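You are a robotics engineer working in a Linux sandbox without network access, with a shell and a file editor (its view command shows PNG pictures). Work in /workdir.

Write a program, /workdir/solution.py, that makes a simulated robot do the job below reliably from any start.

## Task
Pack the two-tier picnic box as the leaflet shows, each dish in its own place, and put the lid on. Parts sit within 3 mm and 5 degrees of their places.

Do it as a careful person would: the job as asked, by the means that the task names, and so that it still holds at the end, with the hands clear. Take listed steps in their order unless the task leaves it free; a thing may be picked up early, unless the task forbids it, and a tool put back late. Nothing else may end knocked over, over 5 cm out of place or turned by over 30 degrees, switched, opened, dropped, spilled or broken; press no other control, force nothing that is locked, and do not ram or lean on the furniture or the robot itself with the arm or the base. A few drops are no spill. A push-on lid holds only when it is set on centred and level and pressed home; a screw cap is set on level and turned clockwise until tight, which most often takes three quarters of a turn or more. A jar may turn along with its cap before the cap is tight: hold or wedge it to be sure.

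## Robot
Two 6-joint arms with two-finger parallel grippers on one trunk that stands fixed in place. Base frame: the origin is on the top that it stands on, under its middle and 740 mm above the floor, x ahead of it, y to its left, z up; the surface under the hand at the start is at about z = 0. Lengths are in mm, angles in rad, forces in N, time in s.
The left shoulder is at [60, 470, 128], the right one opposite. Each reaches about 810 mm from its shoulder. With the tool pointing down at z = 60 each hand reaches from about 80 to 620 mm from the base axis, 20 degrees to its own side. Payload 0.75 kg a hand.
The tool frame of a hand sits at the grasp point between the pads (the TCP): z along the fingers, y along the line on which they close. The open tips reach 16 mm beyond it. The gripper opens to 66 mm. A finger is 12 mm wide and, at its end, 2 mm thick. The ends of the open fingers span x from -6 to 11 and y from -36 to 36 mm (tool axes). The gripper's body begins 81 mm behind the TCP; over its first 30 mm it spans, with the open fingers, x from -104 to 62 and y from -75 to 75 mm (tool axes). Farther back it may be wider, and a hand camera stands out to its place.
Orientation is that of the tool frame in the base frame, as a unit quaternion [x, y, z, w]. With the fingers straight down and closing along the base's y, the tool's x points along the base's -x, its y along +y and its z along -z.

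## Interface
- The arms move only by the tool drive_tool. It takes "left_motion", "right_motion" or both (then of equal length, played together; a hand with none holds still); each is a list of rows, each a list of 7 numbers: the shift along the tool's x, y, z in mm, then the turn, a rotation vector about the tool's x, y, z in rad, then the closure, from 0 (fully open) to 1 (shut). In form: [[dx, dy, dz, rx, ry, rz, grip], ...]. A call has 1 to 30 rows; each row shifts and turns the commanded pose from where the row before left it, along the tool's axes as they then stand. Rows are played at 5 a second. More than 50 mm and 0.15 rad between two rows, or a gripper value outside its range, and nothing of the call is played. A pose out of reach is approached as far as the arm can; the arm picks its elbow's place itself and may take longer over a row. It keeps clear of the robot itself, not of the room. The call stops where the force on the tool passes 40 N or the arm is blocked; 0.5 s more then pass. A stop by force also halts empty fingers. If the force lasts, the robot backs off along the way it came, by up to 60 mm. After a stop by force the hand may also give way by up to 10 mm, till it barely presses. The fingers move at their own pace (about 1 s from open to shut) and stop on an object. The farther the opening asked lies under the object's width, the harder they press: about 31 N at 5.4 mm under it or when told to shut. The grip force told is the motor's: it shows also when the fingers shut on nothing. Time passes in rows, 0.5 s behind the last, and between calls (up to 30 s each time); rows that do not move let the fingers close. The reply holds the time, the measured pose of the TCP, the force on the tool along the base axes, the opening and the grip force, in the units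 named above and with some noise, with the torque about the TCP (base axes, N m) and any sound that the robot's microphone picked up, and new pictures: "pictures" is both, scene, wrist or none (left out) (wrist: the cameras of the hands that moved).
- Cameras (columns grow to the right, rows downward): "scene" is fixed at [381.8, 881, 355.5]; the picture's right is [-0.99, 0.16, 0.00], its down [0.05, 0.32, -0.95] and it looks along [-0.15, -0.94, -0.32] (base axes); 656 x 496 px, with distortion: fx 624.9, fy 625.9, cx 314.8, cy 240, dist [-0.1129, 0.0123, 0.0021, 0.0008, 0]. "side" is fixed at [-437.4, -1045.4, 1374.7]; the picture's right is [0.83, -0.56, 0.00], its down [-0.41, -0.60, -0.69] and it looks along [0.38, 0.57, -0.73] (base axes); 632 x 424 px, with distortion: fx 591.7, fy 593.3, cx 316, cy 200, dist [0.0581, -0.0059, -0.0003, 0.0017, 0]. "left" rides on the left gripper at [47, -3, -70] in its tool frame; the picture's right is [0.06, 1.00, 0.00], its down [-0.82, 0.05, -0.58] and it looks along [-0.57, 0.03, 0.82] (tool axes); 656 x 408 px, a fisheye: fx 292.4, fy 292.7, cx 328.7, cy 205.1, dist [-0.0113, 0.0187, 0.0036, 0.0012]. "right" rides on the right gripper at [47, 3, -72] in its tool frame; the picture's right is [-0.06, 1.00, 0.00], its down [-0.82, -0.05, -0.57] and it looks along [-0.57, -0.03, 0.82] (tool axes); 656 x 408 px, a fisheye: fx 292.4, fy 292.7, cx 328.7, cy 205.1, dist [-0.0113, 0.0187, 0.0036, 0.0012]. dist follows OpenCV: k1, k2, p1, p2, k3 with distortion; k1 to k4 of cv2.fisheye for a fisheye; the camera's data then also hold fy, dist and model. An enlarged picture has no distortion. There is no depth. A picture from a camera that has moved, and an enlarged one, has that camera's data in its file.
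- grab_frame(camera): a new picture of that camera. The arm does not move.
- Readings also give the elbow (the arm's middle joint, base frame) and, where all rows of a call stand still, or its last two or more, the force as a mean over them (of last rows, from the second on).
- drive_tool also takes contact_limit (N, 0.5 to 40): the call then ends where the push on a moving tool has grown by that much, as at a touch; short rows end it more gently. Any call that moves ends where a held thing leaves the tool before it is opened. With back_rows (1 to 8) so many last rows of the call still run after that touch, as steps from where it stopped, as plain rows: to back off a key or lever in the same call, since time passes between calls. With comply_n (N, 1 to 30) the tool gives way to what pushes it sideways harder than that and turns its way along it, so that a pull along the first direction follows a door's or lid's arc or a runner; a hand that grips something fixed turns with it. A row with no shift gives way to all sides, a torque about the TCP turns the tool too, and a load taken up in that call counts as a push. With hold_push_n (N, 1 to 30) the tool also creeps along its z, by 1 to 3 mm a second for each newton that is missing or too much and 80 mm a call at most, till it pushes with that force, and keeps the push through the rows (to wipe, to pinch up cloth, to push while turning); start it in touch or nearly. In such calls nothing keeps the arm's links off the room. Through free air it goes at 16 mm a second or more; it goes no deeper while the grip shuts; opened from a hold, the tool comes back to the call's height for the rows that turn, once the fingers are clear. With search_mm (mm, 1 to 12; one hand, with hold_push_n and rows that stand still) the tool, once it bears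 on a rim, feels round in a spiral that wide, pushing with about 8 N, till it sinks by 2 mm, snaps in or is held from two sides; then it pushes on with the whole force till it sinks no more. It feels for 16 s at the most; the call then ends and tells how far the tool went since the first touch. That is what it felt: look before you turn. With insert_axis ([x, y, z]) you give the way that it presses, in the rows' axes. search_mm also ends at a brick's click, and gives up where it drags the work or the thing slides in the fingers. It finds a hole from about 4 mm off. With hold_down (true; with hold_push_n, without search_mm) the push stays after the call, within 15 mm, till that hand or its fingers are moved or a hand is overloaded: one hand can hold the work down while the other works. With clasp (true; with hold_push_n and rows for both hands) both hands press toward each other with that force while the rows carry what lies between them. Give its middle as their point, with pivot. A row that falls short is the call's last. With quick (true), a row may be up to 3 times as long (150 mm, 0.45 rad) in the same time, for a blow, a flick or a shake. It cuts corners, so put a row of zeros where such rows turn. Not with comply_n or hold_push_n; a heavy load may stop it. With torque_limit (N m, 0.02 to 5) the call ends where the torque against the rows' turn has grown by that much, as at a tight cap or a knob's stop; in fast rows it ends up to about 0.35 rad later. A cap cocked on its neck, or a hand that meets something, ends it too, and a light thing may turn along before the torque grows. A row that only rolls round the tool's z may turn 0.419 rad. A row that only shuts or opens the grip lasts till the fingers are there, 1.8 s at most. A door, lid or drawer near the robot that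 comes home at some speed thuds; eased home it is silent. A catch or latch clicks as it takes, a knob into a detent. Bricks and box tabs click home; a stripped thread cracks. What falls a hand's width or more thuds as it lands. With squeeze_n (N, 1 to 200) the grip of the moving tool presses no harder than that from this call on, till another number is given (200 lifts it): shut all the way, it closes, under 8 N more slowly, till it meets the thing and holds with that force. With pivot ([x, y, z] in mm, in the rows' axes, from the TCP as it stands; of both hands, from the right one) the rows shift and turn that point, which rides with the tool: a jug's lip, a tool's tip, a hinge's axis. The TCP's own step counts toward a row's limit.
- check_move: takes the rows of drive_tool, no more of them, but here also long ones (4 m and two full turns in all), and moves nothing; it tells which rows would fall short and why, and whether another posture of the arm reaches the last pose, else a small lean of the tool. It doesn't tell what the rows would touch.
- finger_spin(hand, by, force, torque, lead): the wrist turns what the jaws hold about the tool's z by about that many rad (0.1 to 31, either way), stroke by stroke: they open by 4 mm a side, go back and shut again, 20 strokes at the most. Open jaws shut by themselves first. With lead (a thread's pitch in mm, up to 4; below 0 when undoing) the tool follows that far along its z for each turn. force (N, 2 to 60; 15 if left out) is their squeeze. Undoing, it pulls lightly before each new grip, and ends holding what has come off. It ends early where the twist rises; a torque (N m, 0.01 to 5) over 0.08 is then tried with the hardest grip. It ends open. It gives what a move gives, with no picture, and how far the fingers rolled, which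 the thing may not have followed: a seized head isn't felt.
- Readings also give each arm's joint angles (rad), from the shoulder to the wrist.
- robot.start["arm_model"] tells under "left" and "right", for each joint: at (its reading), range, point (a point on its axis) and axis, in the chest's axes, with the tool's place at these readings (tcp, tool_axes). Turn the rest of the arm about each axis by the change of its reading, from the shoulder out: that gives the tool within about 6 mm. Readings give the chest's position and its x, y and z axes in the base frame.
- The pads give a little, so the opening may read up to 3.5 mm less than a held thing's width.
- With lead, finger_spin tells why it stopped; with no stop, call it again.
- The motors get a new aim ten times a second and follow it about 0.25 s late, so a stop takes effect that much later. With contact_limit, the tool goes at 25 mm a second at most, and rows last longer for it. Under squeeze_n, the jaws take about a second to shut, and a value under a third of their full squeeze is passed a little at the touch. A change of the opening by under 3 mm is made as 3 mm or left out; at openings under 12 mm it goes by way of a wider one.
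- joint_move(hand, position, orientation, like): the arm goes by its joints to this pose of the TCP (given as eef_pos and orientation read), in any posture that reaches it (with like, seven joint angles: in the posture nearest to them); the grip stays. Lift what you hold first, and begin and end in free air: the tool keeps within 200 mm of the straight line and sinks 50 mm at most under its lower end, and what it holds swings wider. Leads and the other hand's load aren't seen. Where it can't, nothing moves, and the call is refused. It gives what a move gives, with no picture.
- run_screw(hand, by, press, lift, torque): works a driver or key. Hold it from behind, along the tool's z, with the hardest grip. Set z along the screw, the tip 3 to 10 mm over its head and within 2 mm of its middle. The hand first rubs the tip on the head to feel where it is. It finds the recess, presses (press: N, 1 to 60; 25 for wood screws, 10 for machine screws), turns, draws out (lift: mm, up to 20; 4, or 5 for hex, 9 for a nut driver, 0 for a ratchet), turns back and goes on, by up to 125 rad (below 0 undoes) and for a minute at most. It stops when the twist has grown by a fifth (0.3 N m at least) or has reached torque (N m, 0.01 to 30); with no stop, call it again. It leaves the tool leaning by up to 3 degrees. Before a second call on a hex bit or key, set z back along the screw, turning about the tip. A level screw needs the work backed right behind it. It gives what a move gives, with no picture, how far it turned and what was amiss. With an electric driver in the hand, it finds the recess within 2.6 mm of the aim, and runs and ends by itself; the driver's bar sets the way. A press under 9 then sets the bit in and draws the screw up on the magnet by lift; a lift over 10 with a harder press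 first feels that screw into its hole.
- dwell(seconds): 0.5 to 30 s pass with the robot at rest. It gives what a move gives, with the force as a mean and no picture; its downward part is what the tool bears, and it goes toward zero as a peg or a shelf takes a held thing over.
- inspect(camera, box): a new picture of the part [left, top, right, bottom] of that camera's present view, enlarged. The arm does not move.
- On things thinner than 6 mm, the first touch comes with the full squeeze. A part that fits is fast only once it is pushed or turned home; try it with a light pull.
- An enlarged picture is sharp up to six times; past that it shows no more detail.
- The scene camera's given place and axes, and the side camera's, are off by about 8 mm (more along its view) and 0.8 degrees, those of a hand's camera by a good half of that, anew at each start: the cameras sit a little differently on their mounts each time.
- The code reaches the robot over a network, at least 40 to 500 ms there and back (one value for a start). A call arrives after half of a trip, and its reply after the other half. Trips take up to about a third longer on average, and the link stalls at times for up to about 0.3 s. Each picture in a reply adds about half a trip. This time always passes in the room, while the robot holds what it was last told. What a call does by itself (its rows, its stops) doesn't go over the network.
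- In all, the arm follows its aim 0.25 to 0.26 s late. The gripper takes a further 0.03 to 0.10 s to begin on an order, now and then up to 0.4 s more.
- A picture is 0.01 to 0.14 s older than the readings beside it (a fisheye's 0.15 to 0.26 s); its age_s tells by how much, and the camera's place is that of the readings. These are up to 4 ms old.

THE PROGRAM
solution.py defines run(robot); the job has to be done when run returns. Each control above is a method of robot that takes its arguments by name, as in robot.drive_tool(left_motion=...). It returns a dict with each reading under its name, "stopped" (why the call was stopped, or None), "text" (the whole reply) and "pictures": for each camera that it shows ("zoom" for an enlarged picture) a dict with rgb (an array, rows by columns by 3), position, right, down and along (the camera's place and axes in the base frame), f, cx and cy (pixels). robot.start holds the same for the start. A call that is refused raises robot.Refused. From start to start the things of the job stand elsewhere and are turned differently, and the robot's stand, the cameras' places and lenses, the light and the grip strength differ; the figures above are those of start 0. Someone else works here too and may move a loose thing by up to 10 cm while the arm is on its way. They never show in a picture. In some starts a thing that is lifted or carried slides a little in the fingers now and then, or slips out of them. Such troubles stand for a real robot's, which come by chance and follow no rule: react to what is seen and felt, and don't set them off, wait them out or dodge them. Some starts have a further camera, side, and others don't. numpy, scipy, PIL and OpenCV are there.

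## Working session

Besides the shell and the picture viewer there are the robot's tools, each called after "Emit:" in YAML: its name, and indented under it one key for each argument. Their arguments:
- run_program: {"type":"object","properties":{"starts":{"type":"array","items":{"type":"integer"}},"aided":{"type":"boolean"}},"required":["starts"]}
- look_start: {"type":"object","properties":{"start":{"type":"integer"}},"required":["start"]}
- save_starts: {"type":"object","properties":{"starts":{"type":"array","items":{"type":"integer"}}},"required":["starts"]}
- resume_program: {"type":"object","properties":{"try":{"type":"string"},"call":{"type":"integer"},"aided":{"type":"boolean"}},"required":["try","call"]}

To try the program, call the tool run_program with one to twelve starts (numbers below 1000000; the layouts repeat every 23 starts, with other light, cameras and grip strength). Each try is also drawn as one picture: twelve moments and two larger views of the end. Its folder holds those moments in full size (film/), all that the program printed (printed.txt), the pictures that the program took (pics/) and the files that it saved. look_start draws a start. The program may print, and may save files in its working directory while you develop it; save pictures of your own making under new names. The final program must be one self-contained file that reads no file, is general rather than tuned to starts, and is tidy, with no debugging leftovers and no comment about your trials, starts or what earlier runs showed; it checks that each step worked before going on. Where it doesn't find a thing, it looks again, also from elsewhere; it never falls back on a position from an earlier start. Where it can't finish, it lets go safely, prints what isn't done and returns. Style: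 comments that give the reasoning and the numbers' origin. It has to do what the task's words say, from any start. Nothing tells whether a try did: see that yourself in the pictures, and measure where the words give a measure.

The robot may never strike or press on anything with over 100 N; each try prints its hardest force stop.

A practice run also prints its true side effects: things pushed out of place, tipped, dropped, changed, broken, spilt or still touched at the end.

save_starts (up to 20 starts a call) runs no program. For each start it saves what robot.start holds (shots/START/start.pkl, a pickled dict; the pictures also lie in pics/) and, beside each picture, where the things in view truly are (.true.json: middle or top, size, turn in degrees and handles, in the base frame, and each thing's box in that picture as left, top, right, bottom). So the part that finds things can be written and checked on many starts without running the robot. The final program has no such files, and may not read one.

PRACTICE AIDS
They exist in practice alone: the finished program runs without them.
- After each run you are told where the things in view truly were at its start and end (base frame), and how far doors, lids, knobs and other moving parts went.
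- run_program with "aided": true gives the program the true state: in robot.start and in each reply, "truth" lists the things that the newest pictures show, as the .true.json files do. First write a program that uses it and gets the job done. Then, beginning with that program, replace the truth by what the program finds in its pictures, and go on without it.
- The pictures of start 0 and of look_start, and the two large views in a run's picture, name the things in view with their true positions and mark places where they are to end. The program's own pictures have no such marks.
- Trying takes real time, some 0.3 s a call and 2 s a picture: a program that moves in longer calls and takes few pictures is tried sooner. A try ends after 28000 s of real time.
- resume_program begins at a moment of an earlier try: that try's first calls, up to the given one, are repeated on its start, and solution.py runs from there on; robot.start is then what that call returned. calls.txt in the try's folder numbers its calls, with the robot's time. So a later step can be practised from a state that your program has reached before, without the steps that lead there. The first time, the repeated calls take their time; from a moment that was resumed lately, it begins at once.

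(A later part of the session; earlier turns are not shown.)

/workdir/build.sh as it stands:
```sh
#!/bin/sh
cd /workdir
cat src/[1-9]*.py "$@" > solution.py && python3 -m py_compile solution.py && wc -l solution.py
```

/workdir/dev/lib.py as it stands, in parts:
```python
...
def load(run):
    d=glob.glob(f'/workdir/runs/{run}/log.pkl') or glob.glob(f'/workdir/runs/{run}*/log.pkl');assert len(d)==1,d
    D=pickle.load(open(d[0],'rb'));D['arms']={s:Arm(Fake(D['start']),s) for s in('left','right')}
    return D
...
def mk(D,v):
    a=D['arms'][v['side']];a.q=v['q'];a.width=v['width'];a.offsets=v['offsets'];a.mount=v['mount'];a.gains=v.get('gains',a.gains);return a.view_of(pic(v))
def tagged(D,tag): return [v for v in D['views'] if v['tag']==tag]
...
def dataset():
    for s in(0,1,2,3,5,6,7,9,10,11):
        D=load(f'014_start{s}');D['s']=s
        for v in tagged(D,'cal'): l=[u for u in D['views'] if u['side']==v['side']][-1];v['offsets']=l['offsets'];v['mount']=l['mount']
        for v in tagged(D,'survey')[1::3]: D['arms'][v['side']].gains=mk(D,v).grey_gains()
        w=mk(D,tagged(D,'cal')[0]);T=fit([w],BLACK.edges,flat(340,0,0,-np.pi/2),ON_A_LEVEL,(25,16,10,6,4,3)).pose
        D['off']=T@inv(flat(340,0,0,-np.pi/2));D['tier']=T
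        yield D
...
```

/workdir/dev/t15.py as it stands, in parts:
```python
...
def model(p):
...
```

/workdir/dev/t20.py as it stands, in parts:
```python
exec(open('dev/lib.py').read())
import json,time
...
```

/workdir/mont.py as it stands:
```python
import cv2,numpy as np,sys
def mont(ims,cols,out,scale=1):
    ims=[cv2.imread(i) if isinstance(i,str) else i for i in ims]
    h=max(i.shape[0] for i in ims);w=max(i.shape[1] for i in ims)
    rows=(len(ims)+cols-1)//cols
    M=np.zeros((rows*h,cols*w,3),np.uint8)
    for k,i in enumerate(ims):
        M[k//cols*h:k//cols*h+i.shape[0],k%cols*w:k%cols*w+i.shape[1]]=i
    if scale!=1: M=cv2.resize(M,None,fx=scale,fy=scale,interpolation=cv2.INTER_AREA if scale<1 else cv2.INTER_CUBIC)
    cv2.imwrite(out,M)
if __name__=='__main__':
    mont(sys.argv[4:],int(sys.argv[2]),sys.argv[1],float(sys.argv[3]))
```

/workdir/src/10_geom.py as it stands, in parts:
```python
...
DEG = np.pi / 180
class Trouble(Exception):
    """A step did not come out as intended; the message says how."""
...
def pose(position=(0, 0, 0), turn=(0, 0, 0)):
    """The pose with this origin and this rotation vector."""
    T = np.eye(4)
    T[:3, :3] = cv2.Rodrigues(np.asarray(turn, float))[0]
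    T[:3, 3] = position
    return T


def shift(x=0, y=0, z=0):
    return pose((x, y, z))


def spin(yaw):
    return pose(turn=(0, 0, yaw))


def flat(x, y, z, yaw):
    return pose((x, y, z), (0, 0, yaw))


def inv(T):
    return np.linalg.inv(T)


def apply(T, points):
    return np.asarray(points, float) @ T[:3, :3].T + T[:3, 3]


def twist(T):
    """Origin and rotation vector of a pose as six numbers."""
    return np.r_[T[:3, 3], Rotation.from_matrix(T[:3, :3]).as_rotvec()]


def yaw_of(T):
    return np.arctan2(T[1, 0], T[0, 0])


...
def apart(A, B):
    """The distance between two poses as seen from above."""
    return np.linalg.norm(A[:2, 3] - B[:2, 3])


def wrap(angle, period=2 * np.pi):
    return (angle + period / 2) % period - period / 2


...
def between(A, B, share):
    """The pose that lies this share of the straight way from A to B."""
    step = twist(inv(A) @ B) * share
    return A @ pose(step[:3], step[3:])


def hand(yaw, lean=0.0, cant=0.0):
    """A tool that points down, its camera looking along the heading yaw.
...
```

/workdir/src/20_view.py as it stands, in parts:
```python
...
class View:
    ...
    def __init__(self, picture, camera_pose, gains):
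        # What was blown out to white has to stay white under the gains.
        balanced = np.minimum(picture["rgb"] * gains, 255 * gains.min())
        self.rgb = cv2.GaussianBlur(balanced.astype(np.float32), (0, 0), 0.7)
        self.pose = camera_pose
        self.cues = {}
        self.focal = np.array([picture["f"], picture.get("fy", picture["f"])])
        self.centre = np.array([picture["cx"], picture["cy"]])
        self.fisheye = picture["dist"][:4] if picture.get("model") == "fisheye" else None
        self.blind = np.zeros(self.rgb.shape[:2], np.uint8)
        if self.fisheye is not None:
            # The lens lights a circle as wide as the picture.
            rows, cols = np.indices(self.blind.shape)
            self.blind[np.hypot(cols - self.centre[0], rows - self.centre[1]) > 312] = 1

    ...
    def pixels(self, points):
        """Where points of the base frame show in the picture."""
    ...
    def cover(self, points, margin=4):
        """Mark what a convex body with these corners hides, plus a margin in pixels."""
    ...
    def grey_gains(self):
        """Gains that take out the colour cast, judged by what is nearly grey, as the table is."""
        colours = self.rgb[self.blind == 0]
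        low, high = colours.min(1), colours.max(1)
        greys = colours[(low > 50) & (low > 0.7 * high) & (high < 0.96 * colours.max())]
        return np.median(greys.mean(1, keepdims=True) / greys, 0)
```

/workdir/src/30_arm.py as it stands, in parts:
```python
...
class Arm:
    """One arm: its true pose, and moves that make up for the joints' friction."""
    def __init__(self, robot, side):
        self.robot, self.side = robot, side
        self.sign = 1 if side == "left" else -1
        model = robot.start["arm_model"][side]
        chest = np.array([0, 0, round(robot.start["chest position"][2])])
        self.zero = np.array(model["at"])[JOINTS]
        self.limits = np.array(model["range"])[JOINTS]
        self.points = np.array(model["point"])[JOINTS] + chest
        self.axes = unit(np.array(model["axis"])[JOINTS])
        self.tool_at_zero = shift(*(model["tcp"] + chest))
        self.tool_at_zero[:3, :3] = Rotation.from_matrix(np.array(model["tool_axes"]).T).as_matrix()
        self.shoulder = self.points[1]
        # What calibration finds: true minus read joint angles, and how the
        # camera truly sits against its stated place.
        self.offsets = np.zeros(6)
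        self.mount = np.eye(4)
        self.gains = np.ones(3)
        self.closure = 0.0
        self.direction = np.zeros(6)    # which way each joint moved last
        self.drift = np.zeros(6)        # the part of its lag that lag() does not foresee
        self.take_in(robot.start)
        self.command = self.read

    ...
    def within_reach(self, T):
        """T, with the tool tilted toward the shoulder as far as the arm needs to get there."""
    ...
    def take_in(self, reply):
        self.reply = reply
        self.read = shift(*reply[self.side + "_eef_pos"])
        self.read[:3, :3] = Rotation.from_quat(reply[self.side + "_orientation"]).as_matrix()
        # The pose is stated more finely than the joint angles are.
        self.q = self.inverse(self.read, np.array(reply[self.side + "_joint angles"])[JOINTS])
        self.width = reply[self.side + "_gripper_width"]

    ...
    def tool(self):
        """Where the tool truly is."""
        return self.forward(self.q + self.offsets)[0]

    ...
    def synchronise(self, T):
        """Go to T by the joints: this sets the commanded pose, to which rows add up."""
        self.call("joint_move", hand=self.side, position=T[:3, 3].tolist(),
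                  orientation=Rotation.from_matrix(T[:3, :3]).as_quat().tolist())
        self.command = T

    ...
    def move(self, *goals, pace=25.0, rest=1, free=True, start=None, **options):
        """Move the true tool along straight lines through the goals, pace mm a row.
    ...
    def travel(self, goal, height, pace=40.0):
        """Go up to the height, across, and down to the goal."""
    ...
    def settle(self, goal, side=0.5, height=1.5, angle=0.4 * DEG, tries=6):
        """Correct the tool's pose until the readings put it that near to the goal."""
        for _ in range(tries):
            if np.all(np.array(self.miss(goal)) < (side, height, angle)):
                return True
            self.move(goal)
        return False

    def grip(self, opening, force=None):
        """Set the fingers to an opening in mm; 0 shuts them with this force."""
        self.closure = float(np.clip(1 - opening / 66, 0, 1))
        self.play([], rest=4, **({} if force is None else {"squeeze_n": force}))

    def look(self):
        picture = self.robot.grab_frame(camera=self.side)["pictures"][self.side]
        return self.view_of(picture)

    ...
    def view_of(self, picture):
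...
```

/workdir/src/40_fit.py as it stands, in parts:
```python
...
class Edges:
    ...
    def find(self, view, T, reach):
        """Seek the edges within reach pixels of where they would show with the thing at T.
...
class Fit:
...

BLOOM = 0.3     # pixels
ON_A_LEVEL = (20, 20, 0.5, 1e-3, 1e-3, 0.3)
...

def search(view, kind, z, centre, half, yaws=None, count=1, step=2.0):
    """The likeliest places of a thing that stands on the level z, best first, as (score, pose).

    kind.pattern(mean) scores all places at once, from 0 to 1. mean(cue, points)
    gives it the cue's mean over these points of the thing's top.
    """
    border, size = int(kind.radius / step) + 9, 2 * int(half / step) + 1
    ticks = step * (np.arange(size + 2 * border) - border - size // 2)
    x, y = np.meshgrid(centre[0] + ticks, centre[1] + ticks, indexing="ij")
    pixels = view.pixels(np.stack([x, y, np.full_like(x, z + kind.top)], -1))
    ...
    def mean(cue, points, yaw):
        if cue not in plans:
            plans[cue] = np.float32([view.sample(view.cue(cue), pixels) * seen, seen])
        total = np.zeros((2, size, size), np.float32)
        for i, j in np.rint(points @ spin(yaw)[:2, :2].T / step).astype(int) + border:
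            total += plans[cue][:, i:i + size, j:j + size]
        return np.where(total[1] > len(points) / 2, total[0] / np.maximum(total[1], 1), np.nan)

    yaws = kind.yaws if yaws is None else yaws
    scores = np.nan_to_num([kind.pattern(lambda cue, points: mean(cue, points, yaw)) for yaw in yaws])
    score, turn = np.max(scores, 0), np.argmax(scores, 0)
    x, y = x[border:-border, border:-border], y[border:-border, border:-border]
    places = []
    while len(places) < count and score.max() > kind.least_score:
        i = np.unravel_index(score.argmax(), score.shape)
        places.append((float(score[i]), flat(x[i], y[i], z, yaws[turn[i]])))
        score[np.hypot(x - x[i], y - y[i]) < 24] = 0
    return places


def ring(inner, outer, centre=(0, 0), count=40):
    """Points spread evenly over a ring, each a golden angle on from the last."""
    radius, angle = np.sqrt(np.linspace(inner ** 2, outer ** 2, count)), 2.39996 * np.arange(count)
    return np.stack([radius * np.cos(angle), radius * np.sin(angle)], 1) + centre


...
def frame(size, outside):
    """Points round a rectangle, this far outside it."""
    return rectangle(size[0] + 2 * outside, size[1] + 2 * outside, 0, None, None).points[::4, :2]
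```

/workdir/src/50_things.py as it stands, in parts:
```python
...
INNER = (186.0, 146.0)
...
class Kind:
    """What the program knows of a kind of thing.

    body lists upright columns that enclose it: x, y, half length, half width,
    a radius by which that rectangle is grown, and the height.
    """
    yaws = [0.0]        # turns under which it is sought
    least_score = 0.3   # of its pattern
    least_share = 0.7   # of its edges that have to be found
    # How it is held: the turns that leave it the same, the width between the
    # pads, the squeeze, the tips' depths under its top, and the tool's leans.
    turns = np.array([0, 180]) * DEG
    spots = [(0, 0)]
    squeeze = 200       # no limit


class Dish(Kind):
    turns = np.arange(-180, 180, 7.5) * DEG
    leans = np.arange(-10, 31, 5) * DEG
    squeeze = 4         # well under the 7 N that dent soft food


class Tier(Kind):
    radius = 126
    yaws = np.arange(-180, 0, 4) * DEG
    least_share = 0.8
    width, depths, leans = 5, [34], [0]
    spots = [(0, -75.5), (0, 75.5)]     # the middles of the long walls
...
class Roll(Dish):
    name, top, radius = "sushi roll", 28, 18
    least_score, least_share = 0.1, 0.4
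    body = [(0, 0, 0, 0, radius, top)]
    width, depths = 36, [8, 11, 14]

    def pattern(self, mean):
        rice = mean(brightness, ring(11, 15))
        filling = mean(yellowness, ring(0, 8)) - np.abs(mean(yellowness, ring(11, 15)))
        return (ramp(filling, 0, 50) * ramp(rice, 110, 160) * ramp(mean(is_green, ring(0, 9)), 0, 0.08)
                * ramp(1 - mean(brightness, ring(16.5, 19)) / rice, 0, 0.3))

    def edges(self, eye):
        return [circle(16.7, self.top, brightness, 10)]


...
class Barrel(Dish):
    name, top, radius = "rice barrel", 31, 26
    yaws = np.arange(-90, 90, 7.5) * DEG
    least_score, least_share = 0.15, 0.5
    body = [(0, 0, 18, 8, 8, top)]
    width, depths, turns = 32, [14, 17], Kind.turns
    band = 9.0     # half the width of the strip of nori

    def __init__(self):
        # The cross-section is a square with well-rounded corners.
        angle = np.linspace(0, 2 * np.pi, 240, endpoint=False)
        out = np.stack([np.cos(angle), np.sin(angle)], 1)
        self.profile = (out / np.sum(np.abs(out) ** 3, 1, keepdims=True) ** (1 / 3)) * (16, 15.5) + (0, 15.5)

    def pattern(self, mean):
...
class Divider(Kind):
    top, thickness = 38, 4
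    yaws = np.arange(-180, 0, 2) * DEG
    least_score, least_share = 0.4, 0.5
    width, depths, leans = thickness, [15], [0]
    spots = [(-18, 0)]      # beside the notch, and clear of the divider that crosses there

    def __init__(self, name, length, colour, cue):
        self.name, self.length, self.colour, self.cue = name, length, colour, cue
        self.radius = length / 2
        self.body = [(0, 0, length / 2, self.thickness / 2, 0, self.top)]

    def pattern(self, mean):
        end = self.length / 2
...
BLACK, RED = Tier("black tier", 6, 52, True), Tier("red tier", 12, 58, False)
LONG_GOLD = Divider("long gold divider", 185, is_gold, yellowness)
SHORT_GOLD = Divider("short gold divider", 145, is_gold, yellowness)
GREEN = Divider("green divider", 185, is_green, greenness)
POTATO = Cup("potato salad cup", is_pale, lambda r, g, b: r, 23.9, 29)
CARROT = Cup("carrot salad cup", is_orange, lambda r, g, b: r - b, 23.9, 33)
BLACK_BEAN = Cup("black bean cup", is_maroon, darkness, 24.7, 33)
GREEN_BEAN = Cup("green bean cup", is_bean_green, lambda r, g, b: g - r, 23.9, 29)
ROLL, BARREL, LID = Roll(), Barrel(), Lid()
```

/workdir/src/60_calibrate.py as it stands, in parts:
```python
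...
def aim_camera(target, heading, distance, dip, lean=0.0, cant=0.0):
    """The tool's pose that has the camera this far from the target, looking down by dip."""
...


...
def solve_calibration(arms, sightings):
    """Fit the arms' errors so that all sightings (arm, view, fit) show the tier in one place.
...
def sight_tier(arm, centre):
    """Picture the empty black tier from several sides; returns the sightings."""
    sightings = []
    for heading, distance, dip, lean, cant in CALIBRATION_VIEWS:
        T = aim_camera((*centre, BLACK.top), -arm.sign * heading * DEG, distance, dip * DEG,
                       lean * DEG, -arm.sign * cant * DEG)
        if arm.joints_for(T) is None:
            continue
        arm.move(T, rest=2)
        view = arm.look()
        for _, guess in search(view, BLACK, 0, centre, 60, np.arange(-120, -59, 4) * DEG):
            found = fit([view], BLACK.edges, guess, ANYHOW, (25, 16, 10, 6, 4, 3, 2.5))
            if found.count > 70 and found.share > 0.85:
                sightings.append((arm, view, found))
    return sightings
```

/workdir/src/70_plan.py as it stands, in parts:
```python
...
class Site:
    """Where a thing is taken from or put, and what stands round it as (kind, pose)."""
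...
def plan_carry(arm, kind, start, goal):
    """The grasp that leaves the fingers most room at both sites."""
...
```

```bash
cd /workdir && python3 - <<'E'
p='src/40_fit.py';s=open(p).read()
a=s.index('BLOOM = 0.3');b=s.index('def search(')
s=s[:a]+'''BLOOM = 0.3     # pixels by which blur makes bright parts look larger
# How far a guess may be off, along and about a thing's own axes.
ON_A_LEVEL = (20, 20, 1.5, 1e-3, 1e-3, 0.3)
ANYHOW = (20, 20, 20, 0.3, 0.3, 0.3)


def fit(views, model, guess, doubt, slack=5.0):
    """Refine a thing's pose until its edges lie on those in the pictures.

    model(eye) lists the edges as seen from a point of the thing's frame. They
    are sought within slack mm at first, and then ever more narrowly.
    """
    T, doubt = guess, np.r_[doubt, BLOOM]     # how much bloom there truly is, is a seventh unknown
    sizes = [0.01] * 3 + [1e-4] * 3
    nudges = [pose(d[:3], d[3:]) for d in np.diag(sizes)]
    for narrowing in (1, 0.65, 0.4, 0.25, 0.15, 0.1):
        sets = []
        for view in views:
            eye = apply(inv(T), view.pose[:3, 3])
            for edges in model(eye):
                pixels_per_mm = view.focal[0] / np.linalg.norm(edges.points - eye, axis=1).mean()
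                reach = max(slack * narrowing * pixels_per_mm, 2.5 * view.grain)
                each = np.ones(len(edges.points))
                sets.append((view, edges.points, *edges.find(view, T, reach), each * reach, each * view.grain))
        in_view, usable, reach, grain = (np.concatenate([s[k] for s in sets]) for k in (4, 5, 6, 7))

        def misses(T):
            return np.concatenate([np.sum((found - view.pixels(apply(T, points))) * normal, 1)
                                   for view, points, found, normal, *_ in sets]) + BLOOM

        miss = misses(T)
        slopes = np.stack([(miss - misses(T @ nudge)) / size for nudge, size in zip(nudges, sizes)]
                          + [np.ones(len(miss))], 1)
        so_far, step = np.r_[twist(inv(guess) @ T), 0], np.zeros(7)
        for divisor in (1, 2, 3, 3):
            scale = np.maximum(reach / divisor, 1.5 * grain)
            weight = usable / (1 + ((miss - slopes @ step) / scale) ** 2) ** 2 / grain ** 2
            normal_matrix = slopes.T @ (slopes * weight[:, None]) + np.diag(doubt ** -2)
            step = np.linalg.solve(normal_matrix, slopes.T @ (weight * miss) - so_far / doubt ** 2)
        T = T @ pose(step[:3], step[3:6])
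    count = int(np.sum(usable & (np.abs(miss - slopes @ step) < 0.52 * reach)))
    return Fit(T, count, count / max(in_view.sum(), 1), inv(normal_matrix)[:6, :6])


'''+s[b:]
s=s.replace('''    """The likeliest places of a thing that stands on the level z, best first, as (score, pose).''','''    """The likeliest poses of a thing that stands on the level z, best first.''')
s=s.replace("places.append((float(score[i]), flat(x[i], y[i], z, yaws[turn[i]])))","places.append(flat(x[i], y[i], z, yaws[turn[i]]))")
s=s.replace('''def ring(inner''','''def find(view, kind, z, centre, half, count=2):
    """The fits of all such things that show near a place on the level z."""
    fits = [fit([view], kind.edges, guess, ON_A_LEVEL) for guess in search(view, kind, z, centre, half, count=count)]
    return [found for found in fits if kind.accepts(found)]


def ring(inner''')
open(p,'w').write(s)

p='src/20_view.py';s=open(p).read()
s=s.replace('''        self.blind = np.zeros(''','''        self.grain = np.sqrt(self.focal[0] / 292)   # an enlarged picture shows a model's faults more plainly
        self.blind = np.zeros(''')
open(p,'w').write(s)

p='src/60_calibrate.py';s=open(p).read()
s=s.replace('for _, guess in search(','for guess in search(').replace('ANYHOW, (25, 16, 10, 6, 4, 3, 2.5))','ANYHOW, slack=15)')
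open(p,'w').write(s)

p='src/50_things.py';s=open(p).read()
s=s.replace('''    squeeze = 200       # no limit

''','''    squeeze = 200       # no limit
    level = 0           # the height at which it waits

    def accepts(self, found):
        return found.share >= self.least_share and found.count >= 15

    def corners(self, margin=0.0):
        """The corners of a block that encloses it."""
        body = np.array(self.body, float)
        half = np.max(np.abs(body[:, :2]) + body[:, 2:4] + body[:, 4:5], 0) + margin
        return np.array([(x, y, z) for x in (-half[0], half[0]) for y in (-half[1], half[1])
                         for z in (0, body[:, 5].max())])

''')
s=s.replace('''    width, depths = 36, [8, 11, 14]
''','''    width, depths = 36, [8, 11, 14]
    level = 4           # on the tray
''').replace('''    band = 9.0 ''','''    level = 4       # on the tray
    band = 9.0 ''').replace('''    spots = [(-18, 0)] ''','''    level = 6               # in the rack
    spots = [(-18, 0)] ''')
open(p,'w').write(s)
p='dev/lib.py';s=open(p).read()
s=s.replace('ON_A_LEVEL,(25,16,10,6,4,3))','ON_A_LEVEL,15)')
open(p,'w').write(s)
E
cat > dev/t21.py <<'E'
exec(open('dev/lib.py').read())
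for s in(0,1,2,3,5,6,7,9,10,11):
    D=load(f'014_start{s}');S=[]
    for v in tagged(D,'cal'):
        w=mk(D,v)
        for g in search(w,BLACK,0,(338,0),60,np.arange(-120,-59,4)*DEG):
            f=fit([w],BLACK.edges,g,ANYHOW,15)
            if f.count>70 and f.share>.85:S.append((D['arms'][v['side']],w,f))
    t,b=solve_calibration(list(D['arms'].values()),S);print(s,len(S),twist(t)[[0,1,5]],round(b,2),open(f'runs/014_start{s}/printed.txt').read().split('\n')[0])
E
python3 dev/t21.py
```

```text
0 14 [337.46  -1.58  -1.59] 1.38 [337.45  -1.68  -1.59] 1.43 14
1 14 [338.9   -2.92  -1.58] 1.3 [338.64  -2.84  -1.58] 1.39 14
2 14 [336.83   0.14  -1.57] 1.33 [ 3.3674e+02  2.1000e-01 -1.5700e+00] 1.37 14
3 12 [338.49  -6.47  -1.59] 1.18 [337.71  -6.76  -1.59] 1.42 14
5 14 [336.65   0.88  -1.57] 1.32 [336.48   1.06  -1.57] 1.33 14
6 14 [340.74   1.45  -1.58] 1.69 [340.63   1.47  -1.58] 1.68 13
7 14 [340.09   1.64  -1.56] 1.3 [339.81   1.62  -1.56] 1.29 14
9 14 [346.5   -0.05  -1.57] 1.47 [ 3.4664e+02  9.0000e-02 -1.5700e+00] 1.63 14
10 14 [348.42  -1.04  -1.58] 1.26 [348.24  -0.87  -1.57] 1.35 14
11 14 [336.04   3.73  -1.56] 1.39 [335.87   3.91  -1.56] 1.52 14
```

```bash
cd /workdir && cat > src/80_pack.py <<'E'

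# ---------------------------------------------------------------------------
# Packing
# ---------------------------------------------------------------------------

BOX_AHEAD = (340, 0)    # about where the bottom tier stands, in front of the robot
FOOT = 6                # how deep a tier or the lid sinks into the tier below
# Where the hand cameras hover to survey the table, for each arm. The first
# ones cover where the things usually wait; the others are for looking again.
SURVEY = {"right": [(140, -50), (130, -300), (280, -300), (390, -300), (300, -470), (280, -110), (60, -200)],
          "left": [(330, 290), (130, 280), (200, 120), (390, 170), (330, 460), (60, 200)]}
USUAL_SPOTS = 3


def like(kind, T, other):
    """The pose T of a thing, turned by one of its symmetries to be most like the other pose."""
    return min((T @ spin(turn) for turn in kind.turns), key=lambda S: abs(wrap(yaw_of(S) - yaw_of(other))))


def turned_from(kind, T, other):
    """The angle between two poses of a thing, apart from what its symmetry allows."""
    error = twist(inv(other) @ like(kind, T, other))[3:]
    return np.linalg.norm(error[:2] if kind.is_round else error)


class Packer:
    """What is known of the table, and the steps of the job."""

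    def __init__(self, robot):
        self.left, self.right = Arm(robot, "left"), Arm(robot, "right")
        self.kinds = {self.left: [BARREL, ROLL, LID],
                      self.right: [LONG_GOLD, SHORT_GOLD, GREEN, POTATO, CARROT, BLACK_BEAN, GREEN_BEAN, RED]}
        self.tier, self.box = BLACK, flat(*BOX_AHEAD, 0, -np.pi / 2)     # the top tier and its pose
        self.first_box = self.box
        self.packed = []    # (kind, pose in the top tier's frame)
        self.loose = []     # (kind, pose), as last seen
        self.top = BLACK.top

    def other(self, arm):
        return self.left if arm is self.right else self.right

    @property
    def rim(self):
        return self.box[2, 3] + self.tier.top

    @property
    def safe_height(self):
        """Where an empty hand clears everything, by 25 mm."""
        return max(self.top, RED.top) + 16 + 25

    def in_box(self, T):
        return np.all(np.abs(apply(inv(self.box), T[:3, 3])[:2]) < np.array(INNER) / 2)

    def park_pose(self, arm):
        return shift(230, arm.sign * 400, 280) @ hand(0)

    def park(self, arm):
        arm.travel(self.park_pose(arm), self.safe_height)

    # -- looking --------------------------------------------------------------

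    def get_ready(self):
        arms = [self.left, self.right]
        for arm in arms:
            arm.synchronise(self.park_pose(arm))
        sightings = []
        for arm in arms:
            sightings += sight_tier(arm, BOX_AHEAD)
            self.park(arm)
        self.box, disagreement = solve_calibration(arms, sightings)
        self.first_box = self.box
        note("calibrated", twist(self.box)[[0, 1, 5]], round(disagreement, 2), len(sightings))  #D
        for arm in arms:
            for spot in SURVEY[arm.side][:USUAL_SPOTS]:
                self.survey(arm, spot, self.kinds[arm])
            self.park(arm)
        for kind, T in self.loose: note("  seen", kind.name, against_truth(self, kind, T))  #D

    def look_down(self, arm, spot, height, heading=0.0):
        """A view straight down on a spot; the lean keeps the fingers out of the picture's middle."""
        T = aim_camera((*spot, 0), heading, height, 90 * DEG, -15 * DEG)
        arm.travel(arm.within_reach(T), self.safe_height)
        return arm.look()

    def survey(self, arm, spot, kinds, height=340):
        """Note the things of these kinds that show on the table round a spot."""
        view = self.look_down(arm, spot, height)
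        if np.all(arm.gains == 1):
            arm.gains = view.grey_gains()
            view = arm.look()
        view.cover(apply(self.box, self.tier.corners()))
        for kind in kinds:
            fits = find(view, kind, kind.level, np.add(spot, (30, 0)), 200, count=kind.number + 2)
            for found in sorted(fits, key=lambda found: -found.share)[:kind.number]:
                self.remember(kind, found.pose)

    def forget(self, kind, T):
        self.loose = [(k, S) for k, S in self.loose if k is not kind or (kind.number > 1 and apart(S, T) > 25)]

    def remember(self, kind, T):
        self.forget(kind, T)
        self.loose.append((kind, T))

    def refit_box(self, view):
        """The top tier's pose as this view has it."""
        found = fit([view], self.tier.edges, self.box, (3, 3, 1, 0.004, 0.004, 0.02))
        note("    box", found.count, round(found.share, 2), off(self.box, found.pose))  #D
        if found.count < 20:
            raise Trouble(f"the {self.tier.name} is not where it was")
        return found.pose

    def sight(self, arm, kind, guess):
        """The pose of a thing that should be below the open hand, at about the guess."""
        view = arm.look()
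        if self.in_box(guess):
            self.box = self.refit_box(view)
        guesses = [guess] + [like(kind, T, guess) for T in search(view, kind, guess[2, 3], guess[:2, 3], 20)]
        fits = [fit([view], kind.edges, T, ON_A_LEVEL) for T in guesses[isinstance(kind, Dish):]]
        note("    sight", [(f.count, round(f.share, 2), against_truth(self, kind, f.pose)) for f in fits])  #D
        fits = [found for found in fits if kind.accepts(found)]
        if not fits:
            raise Trouble(f"the {kind.name} is not where it was")
        return max(fits, key=lambda found: found.count).pose

    def seek(self, arm, kind, last=None):
        """The pose of an unpacked thing of this kind; last is where one was lost from sight."""
        if last is not None:
            self.forget(kind, last)
            view = self.look_down(arm, self.box[:2, 3] - (10, arm.sign * -20), self.rim + 200, -arm.sign * 50 * DEG)
            self.box = self.refit_box(view)
            for found in find(view, kind, self.box[2, 3] + self.tier.floor, self.box[:2, 3], 90, kind.number + 2):
                if self.in_box(found.pose) and all(apart(self.box @ T, found.pose) > 15
                                                   for k, T in self.packed if k is kind):
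                    return found.pose
            self.survey(arm, last[:2, 3] - (30, 0), self.kinds[arm], 300)
        for spot in SURVEY[arm.side] + [None]:
            known = [T for k, T in self.loose if k is kind]
            if known:
                return min(known, key=lambda T: apart(T, self.box))
            if spot:
                self.survey(arm, spot, [kind])
        raise Trouble(f"no {kind.name} is to be seen")

    # -- taking and leaving -----------------------------------------------------

    def site(self, kind, T):
        around = [(self.tier, self.box)] + [(k, self.box @ S) for k, S in self.packed]
        around += [(k, S) for k, S in self.loose if k is not kind or apart(S, T) > 25]
        lift = self.rim + 10 - T[2, 3] if self.in_box(T) else 40
        return Site(T, around, lift, self.first_box[0, 3] + LEAFLET_BEHIND)

    def approach(self, arm, kind, where, goal):
        """Bring the open hand over a thing, looking again until it is where the hand expects it."""
        arm.grip(66)
        for _ in range(3):
            start = self.site(kind, where)
            plan = plan_carry(arm, kind, start, self.site(kind, goal))
            note("  plan", kind.name, round(plan.cost, 1), plan.dbg, round(yaw_of(plan.start) / DEG), round(yaw_of(plan.goal) / DEG))  #D
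            arm.travel(shift(z=start.lift) @ plan.start @ plan.grasp, self.safe_height)
            where = self.sight(arm, kind, plan.start)
            if not self.in_box(where):
                self.forget(kind, plan.start)
                self.remember(kind, where)
            if apart(where, plan.start) < 6 and turned_from(kind, where, plan.start) < 6 * DEG:
                plan.start, plan.lift = where, start.lift
                return plan
        raise Trouble(f"the {kind.name} does not stay put")

    def take(self, arm, kind, plan):
        """Grasp the thing below the hand and lift it clear."""
        grasp = plan.start @ plan.grasp
        above = shift(z=plan.lift) @ grasp
        arm.grip(plan.openings[0])
        arm.settle(above, side=1, height=5, angle=1 * DEG)
        arm.move(grasp, pace=8)
        arm.settle(grasp, side=0.7, height=1.5, tries=4)
        note("    at grasp", np.round(arm.miss(grasp), 2))  #D
        if max(arm.miss(grasp)[:2]) > 4:
            raise Trouble(f"the fingers met something on their way round the {kind.name}")
        arm.grip(0, kind.squeeze)
        note("    width", arm.width, arm.reply[arm.side + "_gripper_force"])  #D
        if not kind.width - 6 < arm.width < kind.width + 3 or arm.width < 0.5:
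            raise Trouble(f"the fingers did not close on the {kind.name}")
        # The fingers centre the thing between them, but leave it as it stood otherwise.
        held = inv(arm.tool) @ plan.start
        held[1, 3] = inv(plan.grasp)[1, 3]
        arm.held = held
        arm.move(shift(z=plan.lift) @ arm.tool, pace=8)
        self.forget(kind, plan.start)

    def bring(self, arm, kind, T):
        """Carry the held thing to the pose T, over everything in between."""
        below = arm.tool[2, 3] - (arm.tool @ arm.held)[2, 3]
        arm.travel(T @ inv(arm.held), max(self.top, RED.top) + 12 + below, pace=25)

    def let_go(self, arm, opening, lift):
        """Open the fingers and draw them straight up."""
        arm.grip(opening)
        arm.held = None
        arm.move(arm.within_reach(shift(z=lift) @ arm.tool), pace=8)

    # -- dishes -----------------------------------------------------------------

    def lower_dish(self, arm, kind, plan):
        """Set the held dish down in its place; returns how far the hand has to rise after."""
        place, lift = inv(self.box) @ plan.goal, self.rim + 10 - plan.goal[2, 3]
        self.bring(arm, kind, shift(z=lift) @ plan.goal)
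        view = arm.look()
        # Between flat pads a thing can slide along them and swing, but hardly move otherwise.
        found = fit([view], kind.edges, arm.tool @ arm.held, (4, 1, 3, 0.01, 0.03, 0.05))
        note("    in hand", found.count, round(found.share, 2), off(arm.tool @ arm.held, found.pose), against_truth(self, kind, found.pose))  #D
        arm.held = inv(arm.tool) @ found.pose
        view.cover(apply(found.pose, kind.corners()))
        self.box = self.refit_box(view)
        goal = self.box @ place @ inv(arm.held)
        arm.settle(shift(z=lift) @ goal, side=0.8, height=3)
        arm.move(shift(z=3) @ goal, pace=6)
        arm.settle(shift(z=3) @ goal, side=0.6, height=1.5, tries=5)
        arm.move(shift(z=-1.5) @ goal, pace=2, free=False)
        note("    down", off(self.box @ place, arm.tool @ arm.held))  #D
        return lift

    def move_dish(self, arm, kind, where, place):
        """Take a dish to its place in the top tier; returns where it is seen to stand."""
        plan = self.approach(arm, kind, where, self.box @ place)
        self.take(arm, kind, plan)
        lift = self.lower_dish(arm, kind, plan)
        self.let_go(arm, plan.openings[1], lift)
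        arm.grip(66)
        return self.sight(arm, kind, like(kind, self.box @ place, plan.goal))

    def pack_dish(self, arm, kind, place, where=None, tolerance=1.8):
        where = self.seek(arm, kind) if where is None else where
        for _ in range(5):
            try:
                where = self.move_dish(arm, kind, where, place)
                note("  result", off(self.box @ place, like(kind, where, self.box @ place)))  #D
                if apart(where, self.box @ place) < tolerance and turned_from(kind, where, self.box @ place) < 3 * DEG:
                    return where
            except Trouble as trouble:
                print(f"{kind.name}: {trouble}")
                self.let_go(arm, arm.width + 6, 45)
                arm.grip(66)
                where = self.seek(arm, kind, where)
        raise Trouble(f"the {kind.name} is not in its place")
E
python3 - <<'E'
p='/workdir/src/50_things.py';s=open(p).read()
s=s.replace('''    level = 0           # the height at which it waits
''','''    level = 0           # the height at which it waits
    number = 1
    is_round = False
''').replace('''    leans = np.arange(-10, 31, 5) * DEG
''','''    is_round = True
    leans = np.arange(-10, 31, 5) * DEG
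''').replace('''    level = 4           # on the tray
''','''    level, number = 4, 4    # they wait on the tray
''').replace('''    level = 4       # on the tray
''','''    level, number, is_round = 4, 3, False
''')
open(p,'w').write(s)
p='/workdir/src/30_arm.py';s=open(p).read()
s=s.replace('''        self.closure = 0.0
''','''        self.closure = 0.0
        self.held = None                # the pose of what it holds, in the tool's frame
''')
open(p,'w').write(s)
E
cat > dev/rec.py <<'E'


import pickle, time, os, traceback
np.set_printoptions(suppress=True,linewidth=220,precision=1,legacy='1.25')
class Rec:
    """dev: logs calls"""
    def __init__(s,robot):
        s._r=robot;s.start=robot.start;s.Refused=robot.Refused;s.log=[];s.n=0
        s.note(robot.start);ROBOT[:]=[s]
    def note(s,r):
        s.last_truth=r.get('truth') or getattr(s,'last_truth',None)
    def __getattr__(s,name):
        def f(**k):
            r=getattr(s._r,name)(**k);s.n+=1;s.note(r)
            s.log.append((s.n,name,k,{a:b for a,b in r.items() if a not in('pictures','arm_model')}))
            return r
        return f
VIEWS=[];TAG=[''];ROBOT=[];NOTES=[]
def note(*a):
    line=f"[{ROBOT[0].n},v{len(VIEWS)-1}] "+' '.join(str(x) for x in a);NOTES.append(line)
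    with open('notes.txt','a') as f: f.write(line+'\n')
def off(A,B):
    t=twist(inv(A)@B);return np.r_[t[:3],t[3:]/DEG].round(1)
def true_pose(P,kind,T):
    best=None
    for t in ROBOT[0].last_truth or []:
        if t['name']==kind.name or(kind is LID and 'lid' in t['name']):
            G=P.first_box@inv(flat(340,0,0,-np.pi/2))@flat(*t['centre'][:2],t['centre'][2]-t['size'][2]/2 if kind is not BARREL else t['centre'][2]-15.5,(t['yaw']+(90 if kind is BARREL else 0))*DEG)
            if best is None or apart(G,T)<apart(best[0],T): best=(G,t)
    return best
def against_truth(P,kind,T):
    b=true_pose(P,kind,T)
    if b is None: return T[:3,3].round(0)
    return 'err'+str(np.r_[T[:3,3]-b[0][:3,3],0 if kind.is_round else wrap(yaw_of(T)-yaw_of(b[0]),np.pi)/DEG].round(1))+(f" tilt {b[1].get('tilt')}" if b[1].get('tilt') else '')
_view_of=Arm.view_of
def _logged_view_of(arm,picture):
    view=_view_of(arm,picture)
    p=dict(picture);p['rgb']=cv2.imencode('.png',p['rgb'])[1]
    view.index=len(VIEWS)
    VIEWS.append(dict(tag=TAG[0],side=arm.side,picture=p,pose=view.pose,q=view.q,stated=view.stated,tool=view.tool,width=arm.width,call=arm.robot.n,truth=arm.robot.last_truth,offsets=arm.offsets,mount=arm.mount,gains=arm.gains,held=arm.held,box=PACKER[0].box if PACKER else None))
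    return view
Arm.view_of=_logged_view_of
PACKER=[];STATES={}
def snap(arm,tag,box=None):
    TAG[0]=tag
    return arm.view_of(arm.robot.grab_frame(camera=arm.side)['pictures'][arm.side] if box is None else arm.robot.inspect(camera=arm.side,box=[int(b) for b in box])['pictures']['zoom'])
def zoom(arm,tag,point,half):
    v=snap(arm,tag+'/wide');u=v.pixels(point);u=np.clip(u,half,[655-half,407-half])
    return snap(arm,tag,[u[0]-half,u[1]-half,u[0]+half,u[1]+half])
ALLK={k.name:k for k in(BLACK,RED,LONG_GOLD,SHORT_GOLD,GREEN,POTATO,CARROT,BLACK_BEAN,GREEN_BEAN,ROLL,BARREL,LID)}
def save_state(P,label):
    enc=lambda L:[(k.name,T) for k,T in L]
    STATES[label]=dict(n=ROBOT[0].n,start={k:v for k,v in P.start0.items() if k!='pictures'},arms={a.side:{k:v for k,v in a.__dict__.items() if k in('offsets','mount','gains','closure','held','direction','drift','command')} for a in(P.left,P.right)},
        packer={k:v for k,v in P.__dict__.items() if isinstance(v,(np.ndarray,float,int))},tier=P.tier.name,packed=enc(P.packed),loose=enc(P.loose))
    STATES[label]=pickle.loads(pickle.dumps(STATES[label]));note('STATE',label,ROBOT[0].n)
def load_state(robot,run,label):
    S=pickle.load(open(f'/workdir/runs/{run}/log.pkl','rb'))['states'][label];now=robot.start
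    robot.start=S['start'];P=Packer(robot);P.start0=S['start'];robot.n=S['n']
    for a in(P.left,P.right):
        a.__dict__.update(S['arms'][a.side]);a.take_in(now)
    P.__dict__.update(S['packer']);P.tier=ALLK[S['tier']];P.packed=[(ALLK[k],T) for k,T in S['packed']];P.loose=[(ALLK[k],T) for k,T in S['loose']]
    PACKER[:]=[P];return P
def new_packer(robot):
    P=Packer(robot);P.start0=robot.start;PACKER[:]=[P];return P
def dump(robot,**more):
    st={k:v for k,v in robot.start.items() if k!='pictures'}
    pickle.dump(dict(views=VIEWS,log=robot.log,start=st,states=STATES,**more),open('log.pkl','wb'))
def run(robot):
    robot=Rec(robot)
    try: body(robot)
    except Exception: note(traceback.format_exc());print(traceback.format_exc()[-600:])
    finally: dump(robot)
E
cat > dev/e9.py <<'E'
def body(robot):
    P=new_packer(robot);P.get_ready();save_state(P,'ready');L,R=P.left,P.right
    for k,pl in((POTATO,flat(-47.5,37.5,6,0)),(CARROT,flat(47.5,37.5,6,0))):
        TAG[0]=k.name;P.pack_dish(R,k,pl);P.packed.append((k,pl))
    P.park(R)
    for k,pl in((BARREL,flat(0,-37.5,6,np.pi/2)),(ROLL,flat(-60,-37.5,6,0))):
        TAG[0]=k.name;P.pack_dish(L,k,pl);P.packed.append((k,pl))
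    P.park(L)
E
./build.sh dev/rec.py dev/e9.py
```

```text
1365 solution.py
```

Emit:
run_program:
  starts: [2]
  aided: true

```text
start 2: the program ran to its end; ended at 259 s after 160 calls; force stops 0; side effects: none; picture: runs/015_start2/film.png
truly, at the start (base frame, mm): red tier middle [380.0, -249.0, 29.0], turned -79.0 degrees; black lid middle [148.0, 251.0, 21.0], turned -102.0 degrees; long gold divider middle [136.0, 12.0, 25.0], turned -115.0 degrees; short gold divider middle [172.0, -5.0, 25.0], turned -115.0 degrees; green divider middle [100.0, 29.0, 25.0], turned -115.0 degrees; black bean cup middle [208.0, -119.0, 17.0], turned 97.0 degrees; green bean cup middle [225.0, -323.0, 17.0], turned 94.0 degrees; potato salad cup middle [126.0, -198.0, 17.0], turned 102.0 degrees; carrot salad cup middle [78.0, -321.0, 17.0], turned 73.0 degrees; rice barrel middle [353.0, 231.0, 19.0], turned -86.0 degrees; rice barrel middle [353.0, 306.0, 19.0], turned -93.0 degrees; rice barrel middle [353.0, 381.0, 19.0], turned -88.0 degrees; sushi roll middle [432.0, 210.0, 18.0], turned 90.0 degrees; sushi roll middle [432.0, 274.0, 18.0], turned 160.0 degrees; sushi roll middle [432.0, 338.0, 18.0], turned -130.0 degrees; sushi roll middle [432.0, 402.0, 18.0], turned -60.0 degrees
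truly, at the end (base frame, mm): red tier middle [380.0, -249.0, 29.0], turned -79.0 degrees; black lid middle [148.0, 251.0, 21.0], turned -102.0 degrees; long gold divider middle [136.0, 12.0, 25.0], turned -115.0 degrees; short gold divider middle [172.0, -5.0, 25.0], turned -115.0 degrees; green divider middle [100.0, 29.0, 25.0], turned -115.0 degrees; black bean cup middle [208.0, -119.0, 17.0], turned 97.0 degrees; green bean cup middle [225.0, -323.0, 17.0], turned 94.0 degrees; potato salad cup middle [378.0, 47.0, 22.0], turned 59.0 degrees; carrot salad cup middle [378.0, -48.0, 22.0], turned -3.0 degrees; rice barrel middle [302.0, 0.0, 20.0], turned -90.0 degrees; rice barrel middle [353.0, 306.0, 19.0], turned -93.0 degrees; rice barrel middle [353.0, 381.0, 19.0], turned -88.0 degrees; sushi roll middle [302.0, 61.0, 19.0], turned 136.0 degrees; sushi roll middle [432.0, 274.0, 18.0], turned 160.0 degrees; sushi roll middle [432.0, 338.0, 18.0], turned -130.0 degrees; sushi roll middle [432.0, 402.0, 18.0], turned -60.0 degrees
```

```bash
cd /workdir; cat runs/015_start2/notes.txt
```

```text
[32,v13] calibrated [336.3   0.   -1.6] 1.53 14
[48,v21]   seen sushi roll err[ 0.6 -1.3 -0.1  0. ]
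[48,v21]   seen sushi roll err[ 1.  -1.9 -0.3  0. ]
[48,v21]   seen rice barrel err[0.8 0.2 0.9 1.4]
[48,v21]   seen rice barrel err[ 1.1 -0.2  0.8  1.8]
[48,v21]   seen rice barrel err[0.4 0.1 1.  0.3]
[48,v21]   seen sushi roll err[0.6 0.6 0.1 0. ]
[48,v21]   seen sushi roll err[ 0.9 -0.3  0.   0. ]
[48,v21]   seen lid err[-1.8  1.6 -1.3  0.7]
[48,v21]   seen long gold divider err[ 0.7  0.2  0.4 -0.1]
[48,v21]   seen green divider err[ 0.   0.5  1.4 -0.3]
[48,v21]   seen potato salad cup err[-1.8 -2.7 -0.2  0. ]
[48,v21]   seen carrot salad cup err[-0.5 -0.2  0.   0. ]
[48,v21]   seen black bean cup err[-1.8 -3.3 -0.9  0. ]
[48,v21]   seen green bean cup err[-2.  -1.6 -0.5  0. ]
[48,v21] STATE ready 48
[49,v21]   plan potato salad cup 1.5 (15, 16, array([ 6. , 58.4])) 75 30
[51,v22]     sight [(46, 0.96, 'err[-1.6  0.8 -0.4  0. ]')]
[57,v22]     at grasp [0.5 0.6 0. ]
[58,v22]     width 48.4 2.4
[61,v23]     in hand 27 0.9 [ 1.8 -0.3 -2.1  0.1  0.2 -0. ] err[ 1.3  0.7 -1.7  0. ]
[61,v23]     box 44 1.0 [-0.1  0.3  1.3  0.  -0.1 -0. ]
[71,v23]     down [-0.  -0.4 -2.9 -0.2 -0.1 -0.2]
[75,v24]     box 72 1.0 [-0.1 -0.1 -0.3  0.   0.  -0. ]
[75,v24]     sight [(48, 1.0, 'err[-1.5 -0.2  1.6  0. ]')]
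[75,v24]   result [ 0.9 -1.3 -0.4 -0.   0.1 -0.2]
[76,v24]   plan carrot salad cup 2.3 (-10, 13, array([ 5.7, 27.9])) 82 8
[78,v25]     sight [(47, 0.98, 'err[-1.4  1.2 -2.2  0. ]')]
[85,v25]     at grasp [2.7 1.1 0. ]
[86,v25]     width 48.0 3.8
[89,v26]     in hand 30 0.94 [ 1.4 -0.1 -3.2  0.  -1.  -0. ] err[-1.6  0.5 -5.1  0. ]
[89,v26]     box 33 1.0 [ 0.4 -0.  -0.6  0.  -0.   0.2]
[101,v26]     down [-0.2 -0.7 -1.6 -0.1  0.1  0.1]
[105,v27]     box 58 1.0 [ 0.1 -1.  -0.2 -0.  -0.  -0.1]
[105,v27]     sight [(48, 1.0, 'err[-1.6 -0.5 -0.6  0. ]')]
[105,v27]   result [ 0.8 -0.3 -1.9 -0.   0.1 -0.3]
[107,v27]   plan rice barrel 0.8 (0, 17, array([21.9, 28.8])) 5 0
[109,v28]     sight [(41, 0.76, 'err[1.1 0.1 4.4 0.6]')]
[114,v28]     at grasp [0.4 0.7 0. ]
[115,v28]     width 30.0 4.3
[118,v29]     in hand 16 0.8 [ 0.7  0.  -0.3  0.   0.1  0.2] err[-0.1  0.4  2.1  0.8] tilt 1
[118,v29]     box 79 1.0 [-0.6  1.7  0.1  0.1  0.   0.1]
[131,v29]     down [-0.3  0.4 -0.7 -0.2  0.2  0.1]
[135,v30]     box 100 1.0 [ 0.2 -0.4 -0.1  0.   0.1  0. ]
[135,v30]     sight [(44, 0.81, 'err[ 0.2  0.2  2.6 -0.1]')]
[135,v30]   result [-0.8  0.2  1.  -0.   0.1 -0.3]
[136,v30]   plan sushi roll 2.6 (-10, 11, array([ 4.8, 16.2])) -97 -52
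[138,v31]     sight [(48, 1.0, 'err[ 1.1 -0.4  1.7  0. ]')]
[145,v31]     at grasp [2.1 0.3 0. ]
[146,v31]     width 31.2 5.6
[149,v32]     in hand 19 0.7 [ 0.5  0.  -0.3 -0.  -1.   0. ] err[ 0.8 -0.6  0.3  0. ]
[149,v32]     box 56 1.0 [ 0.5  0.4 -0.  -0.   0.  -0.1]
[155,v32]     down [-0.3  0.8 -4.7  0.2  0.  -0.1]
[159,v33]     box 82 1.0 [-0.4 -0.2 -0.   0.  -0.   0.1]
[159,v33]     sight [(45, 0.94, 'err[ 0.2 -0.1  1.7  0. ]')]
[159,v33]   result [-0.9 -0.9  0.7 -0.2  0.  -0.4]
```

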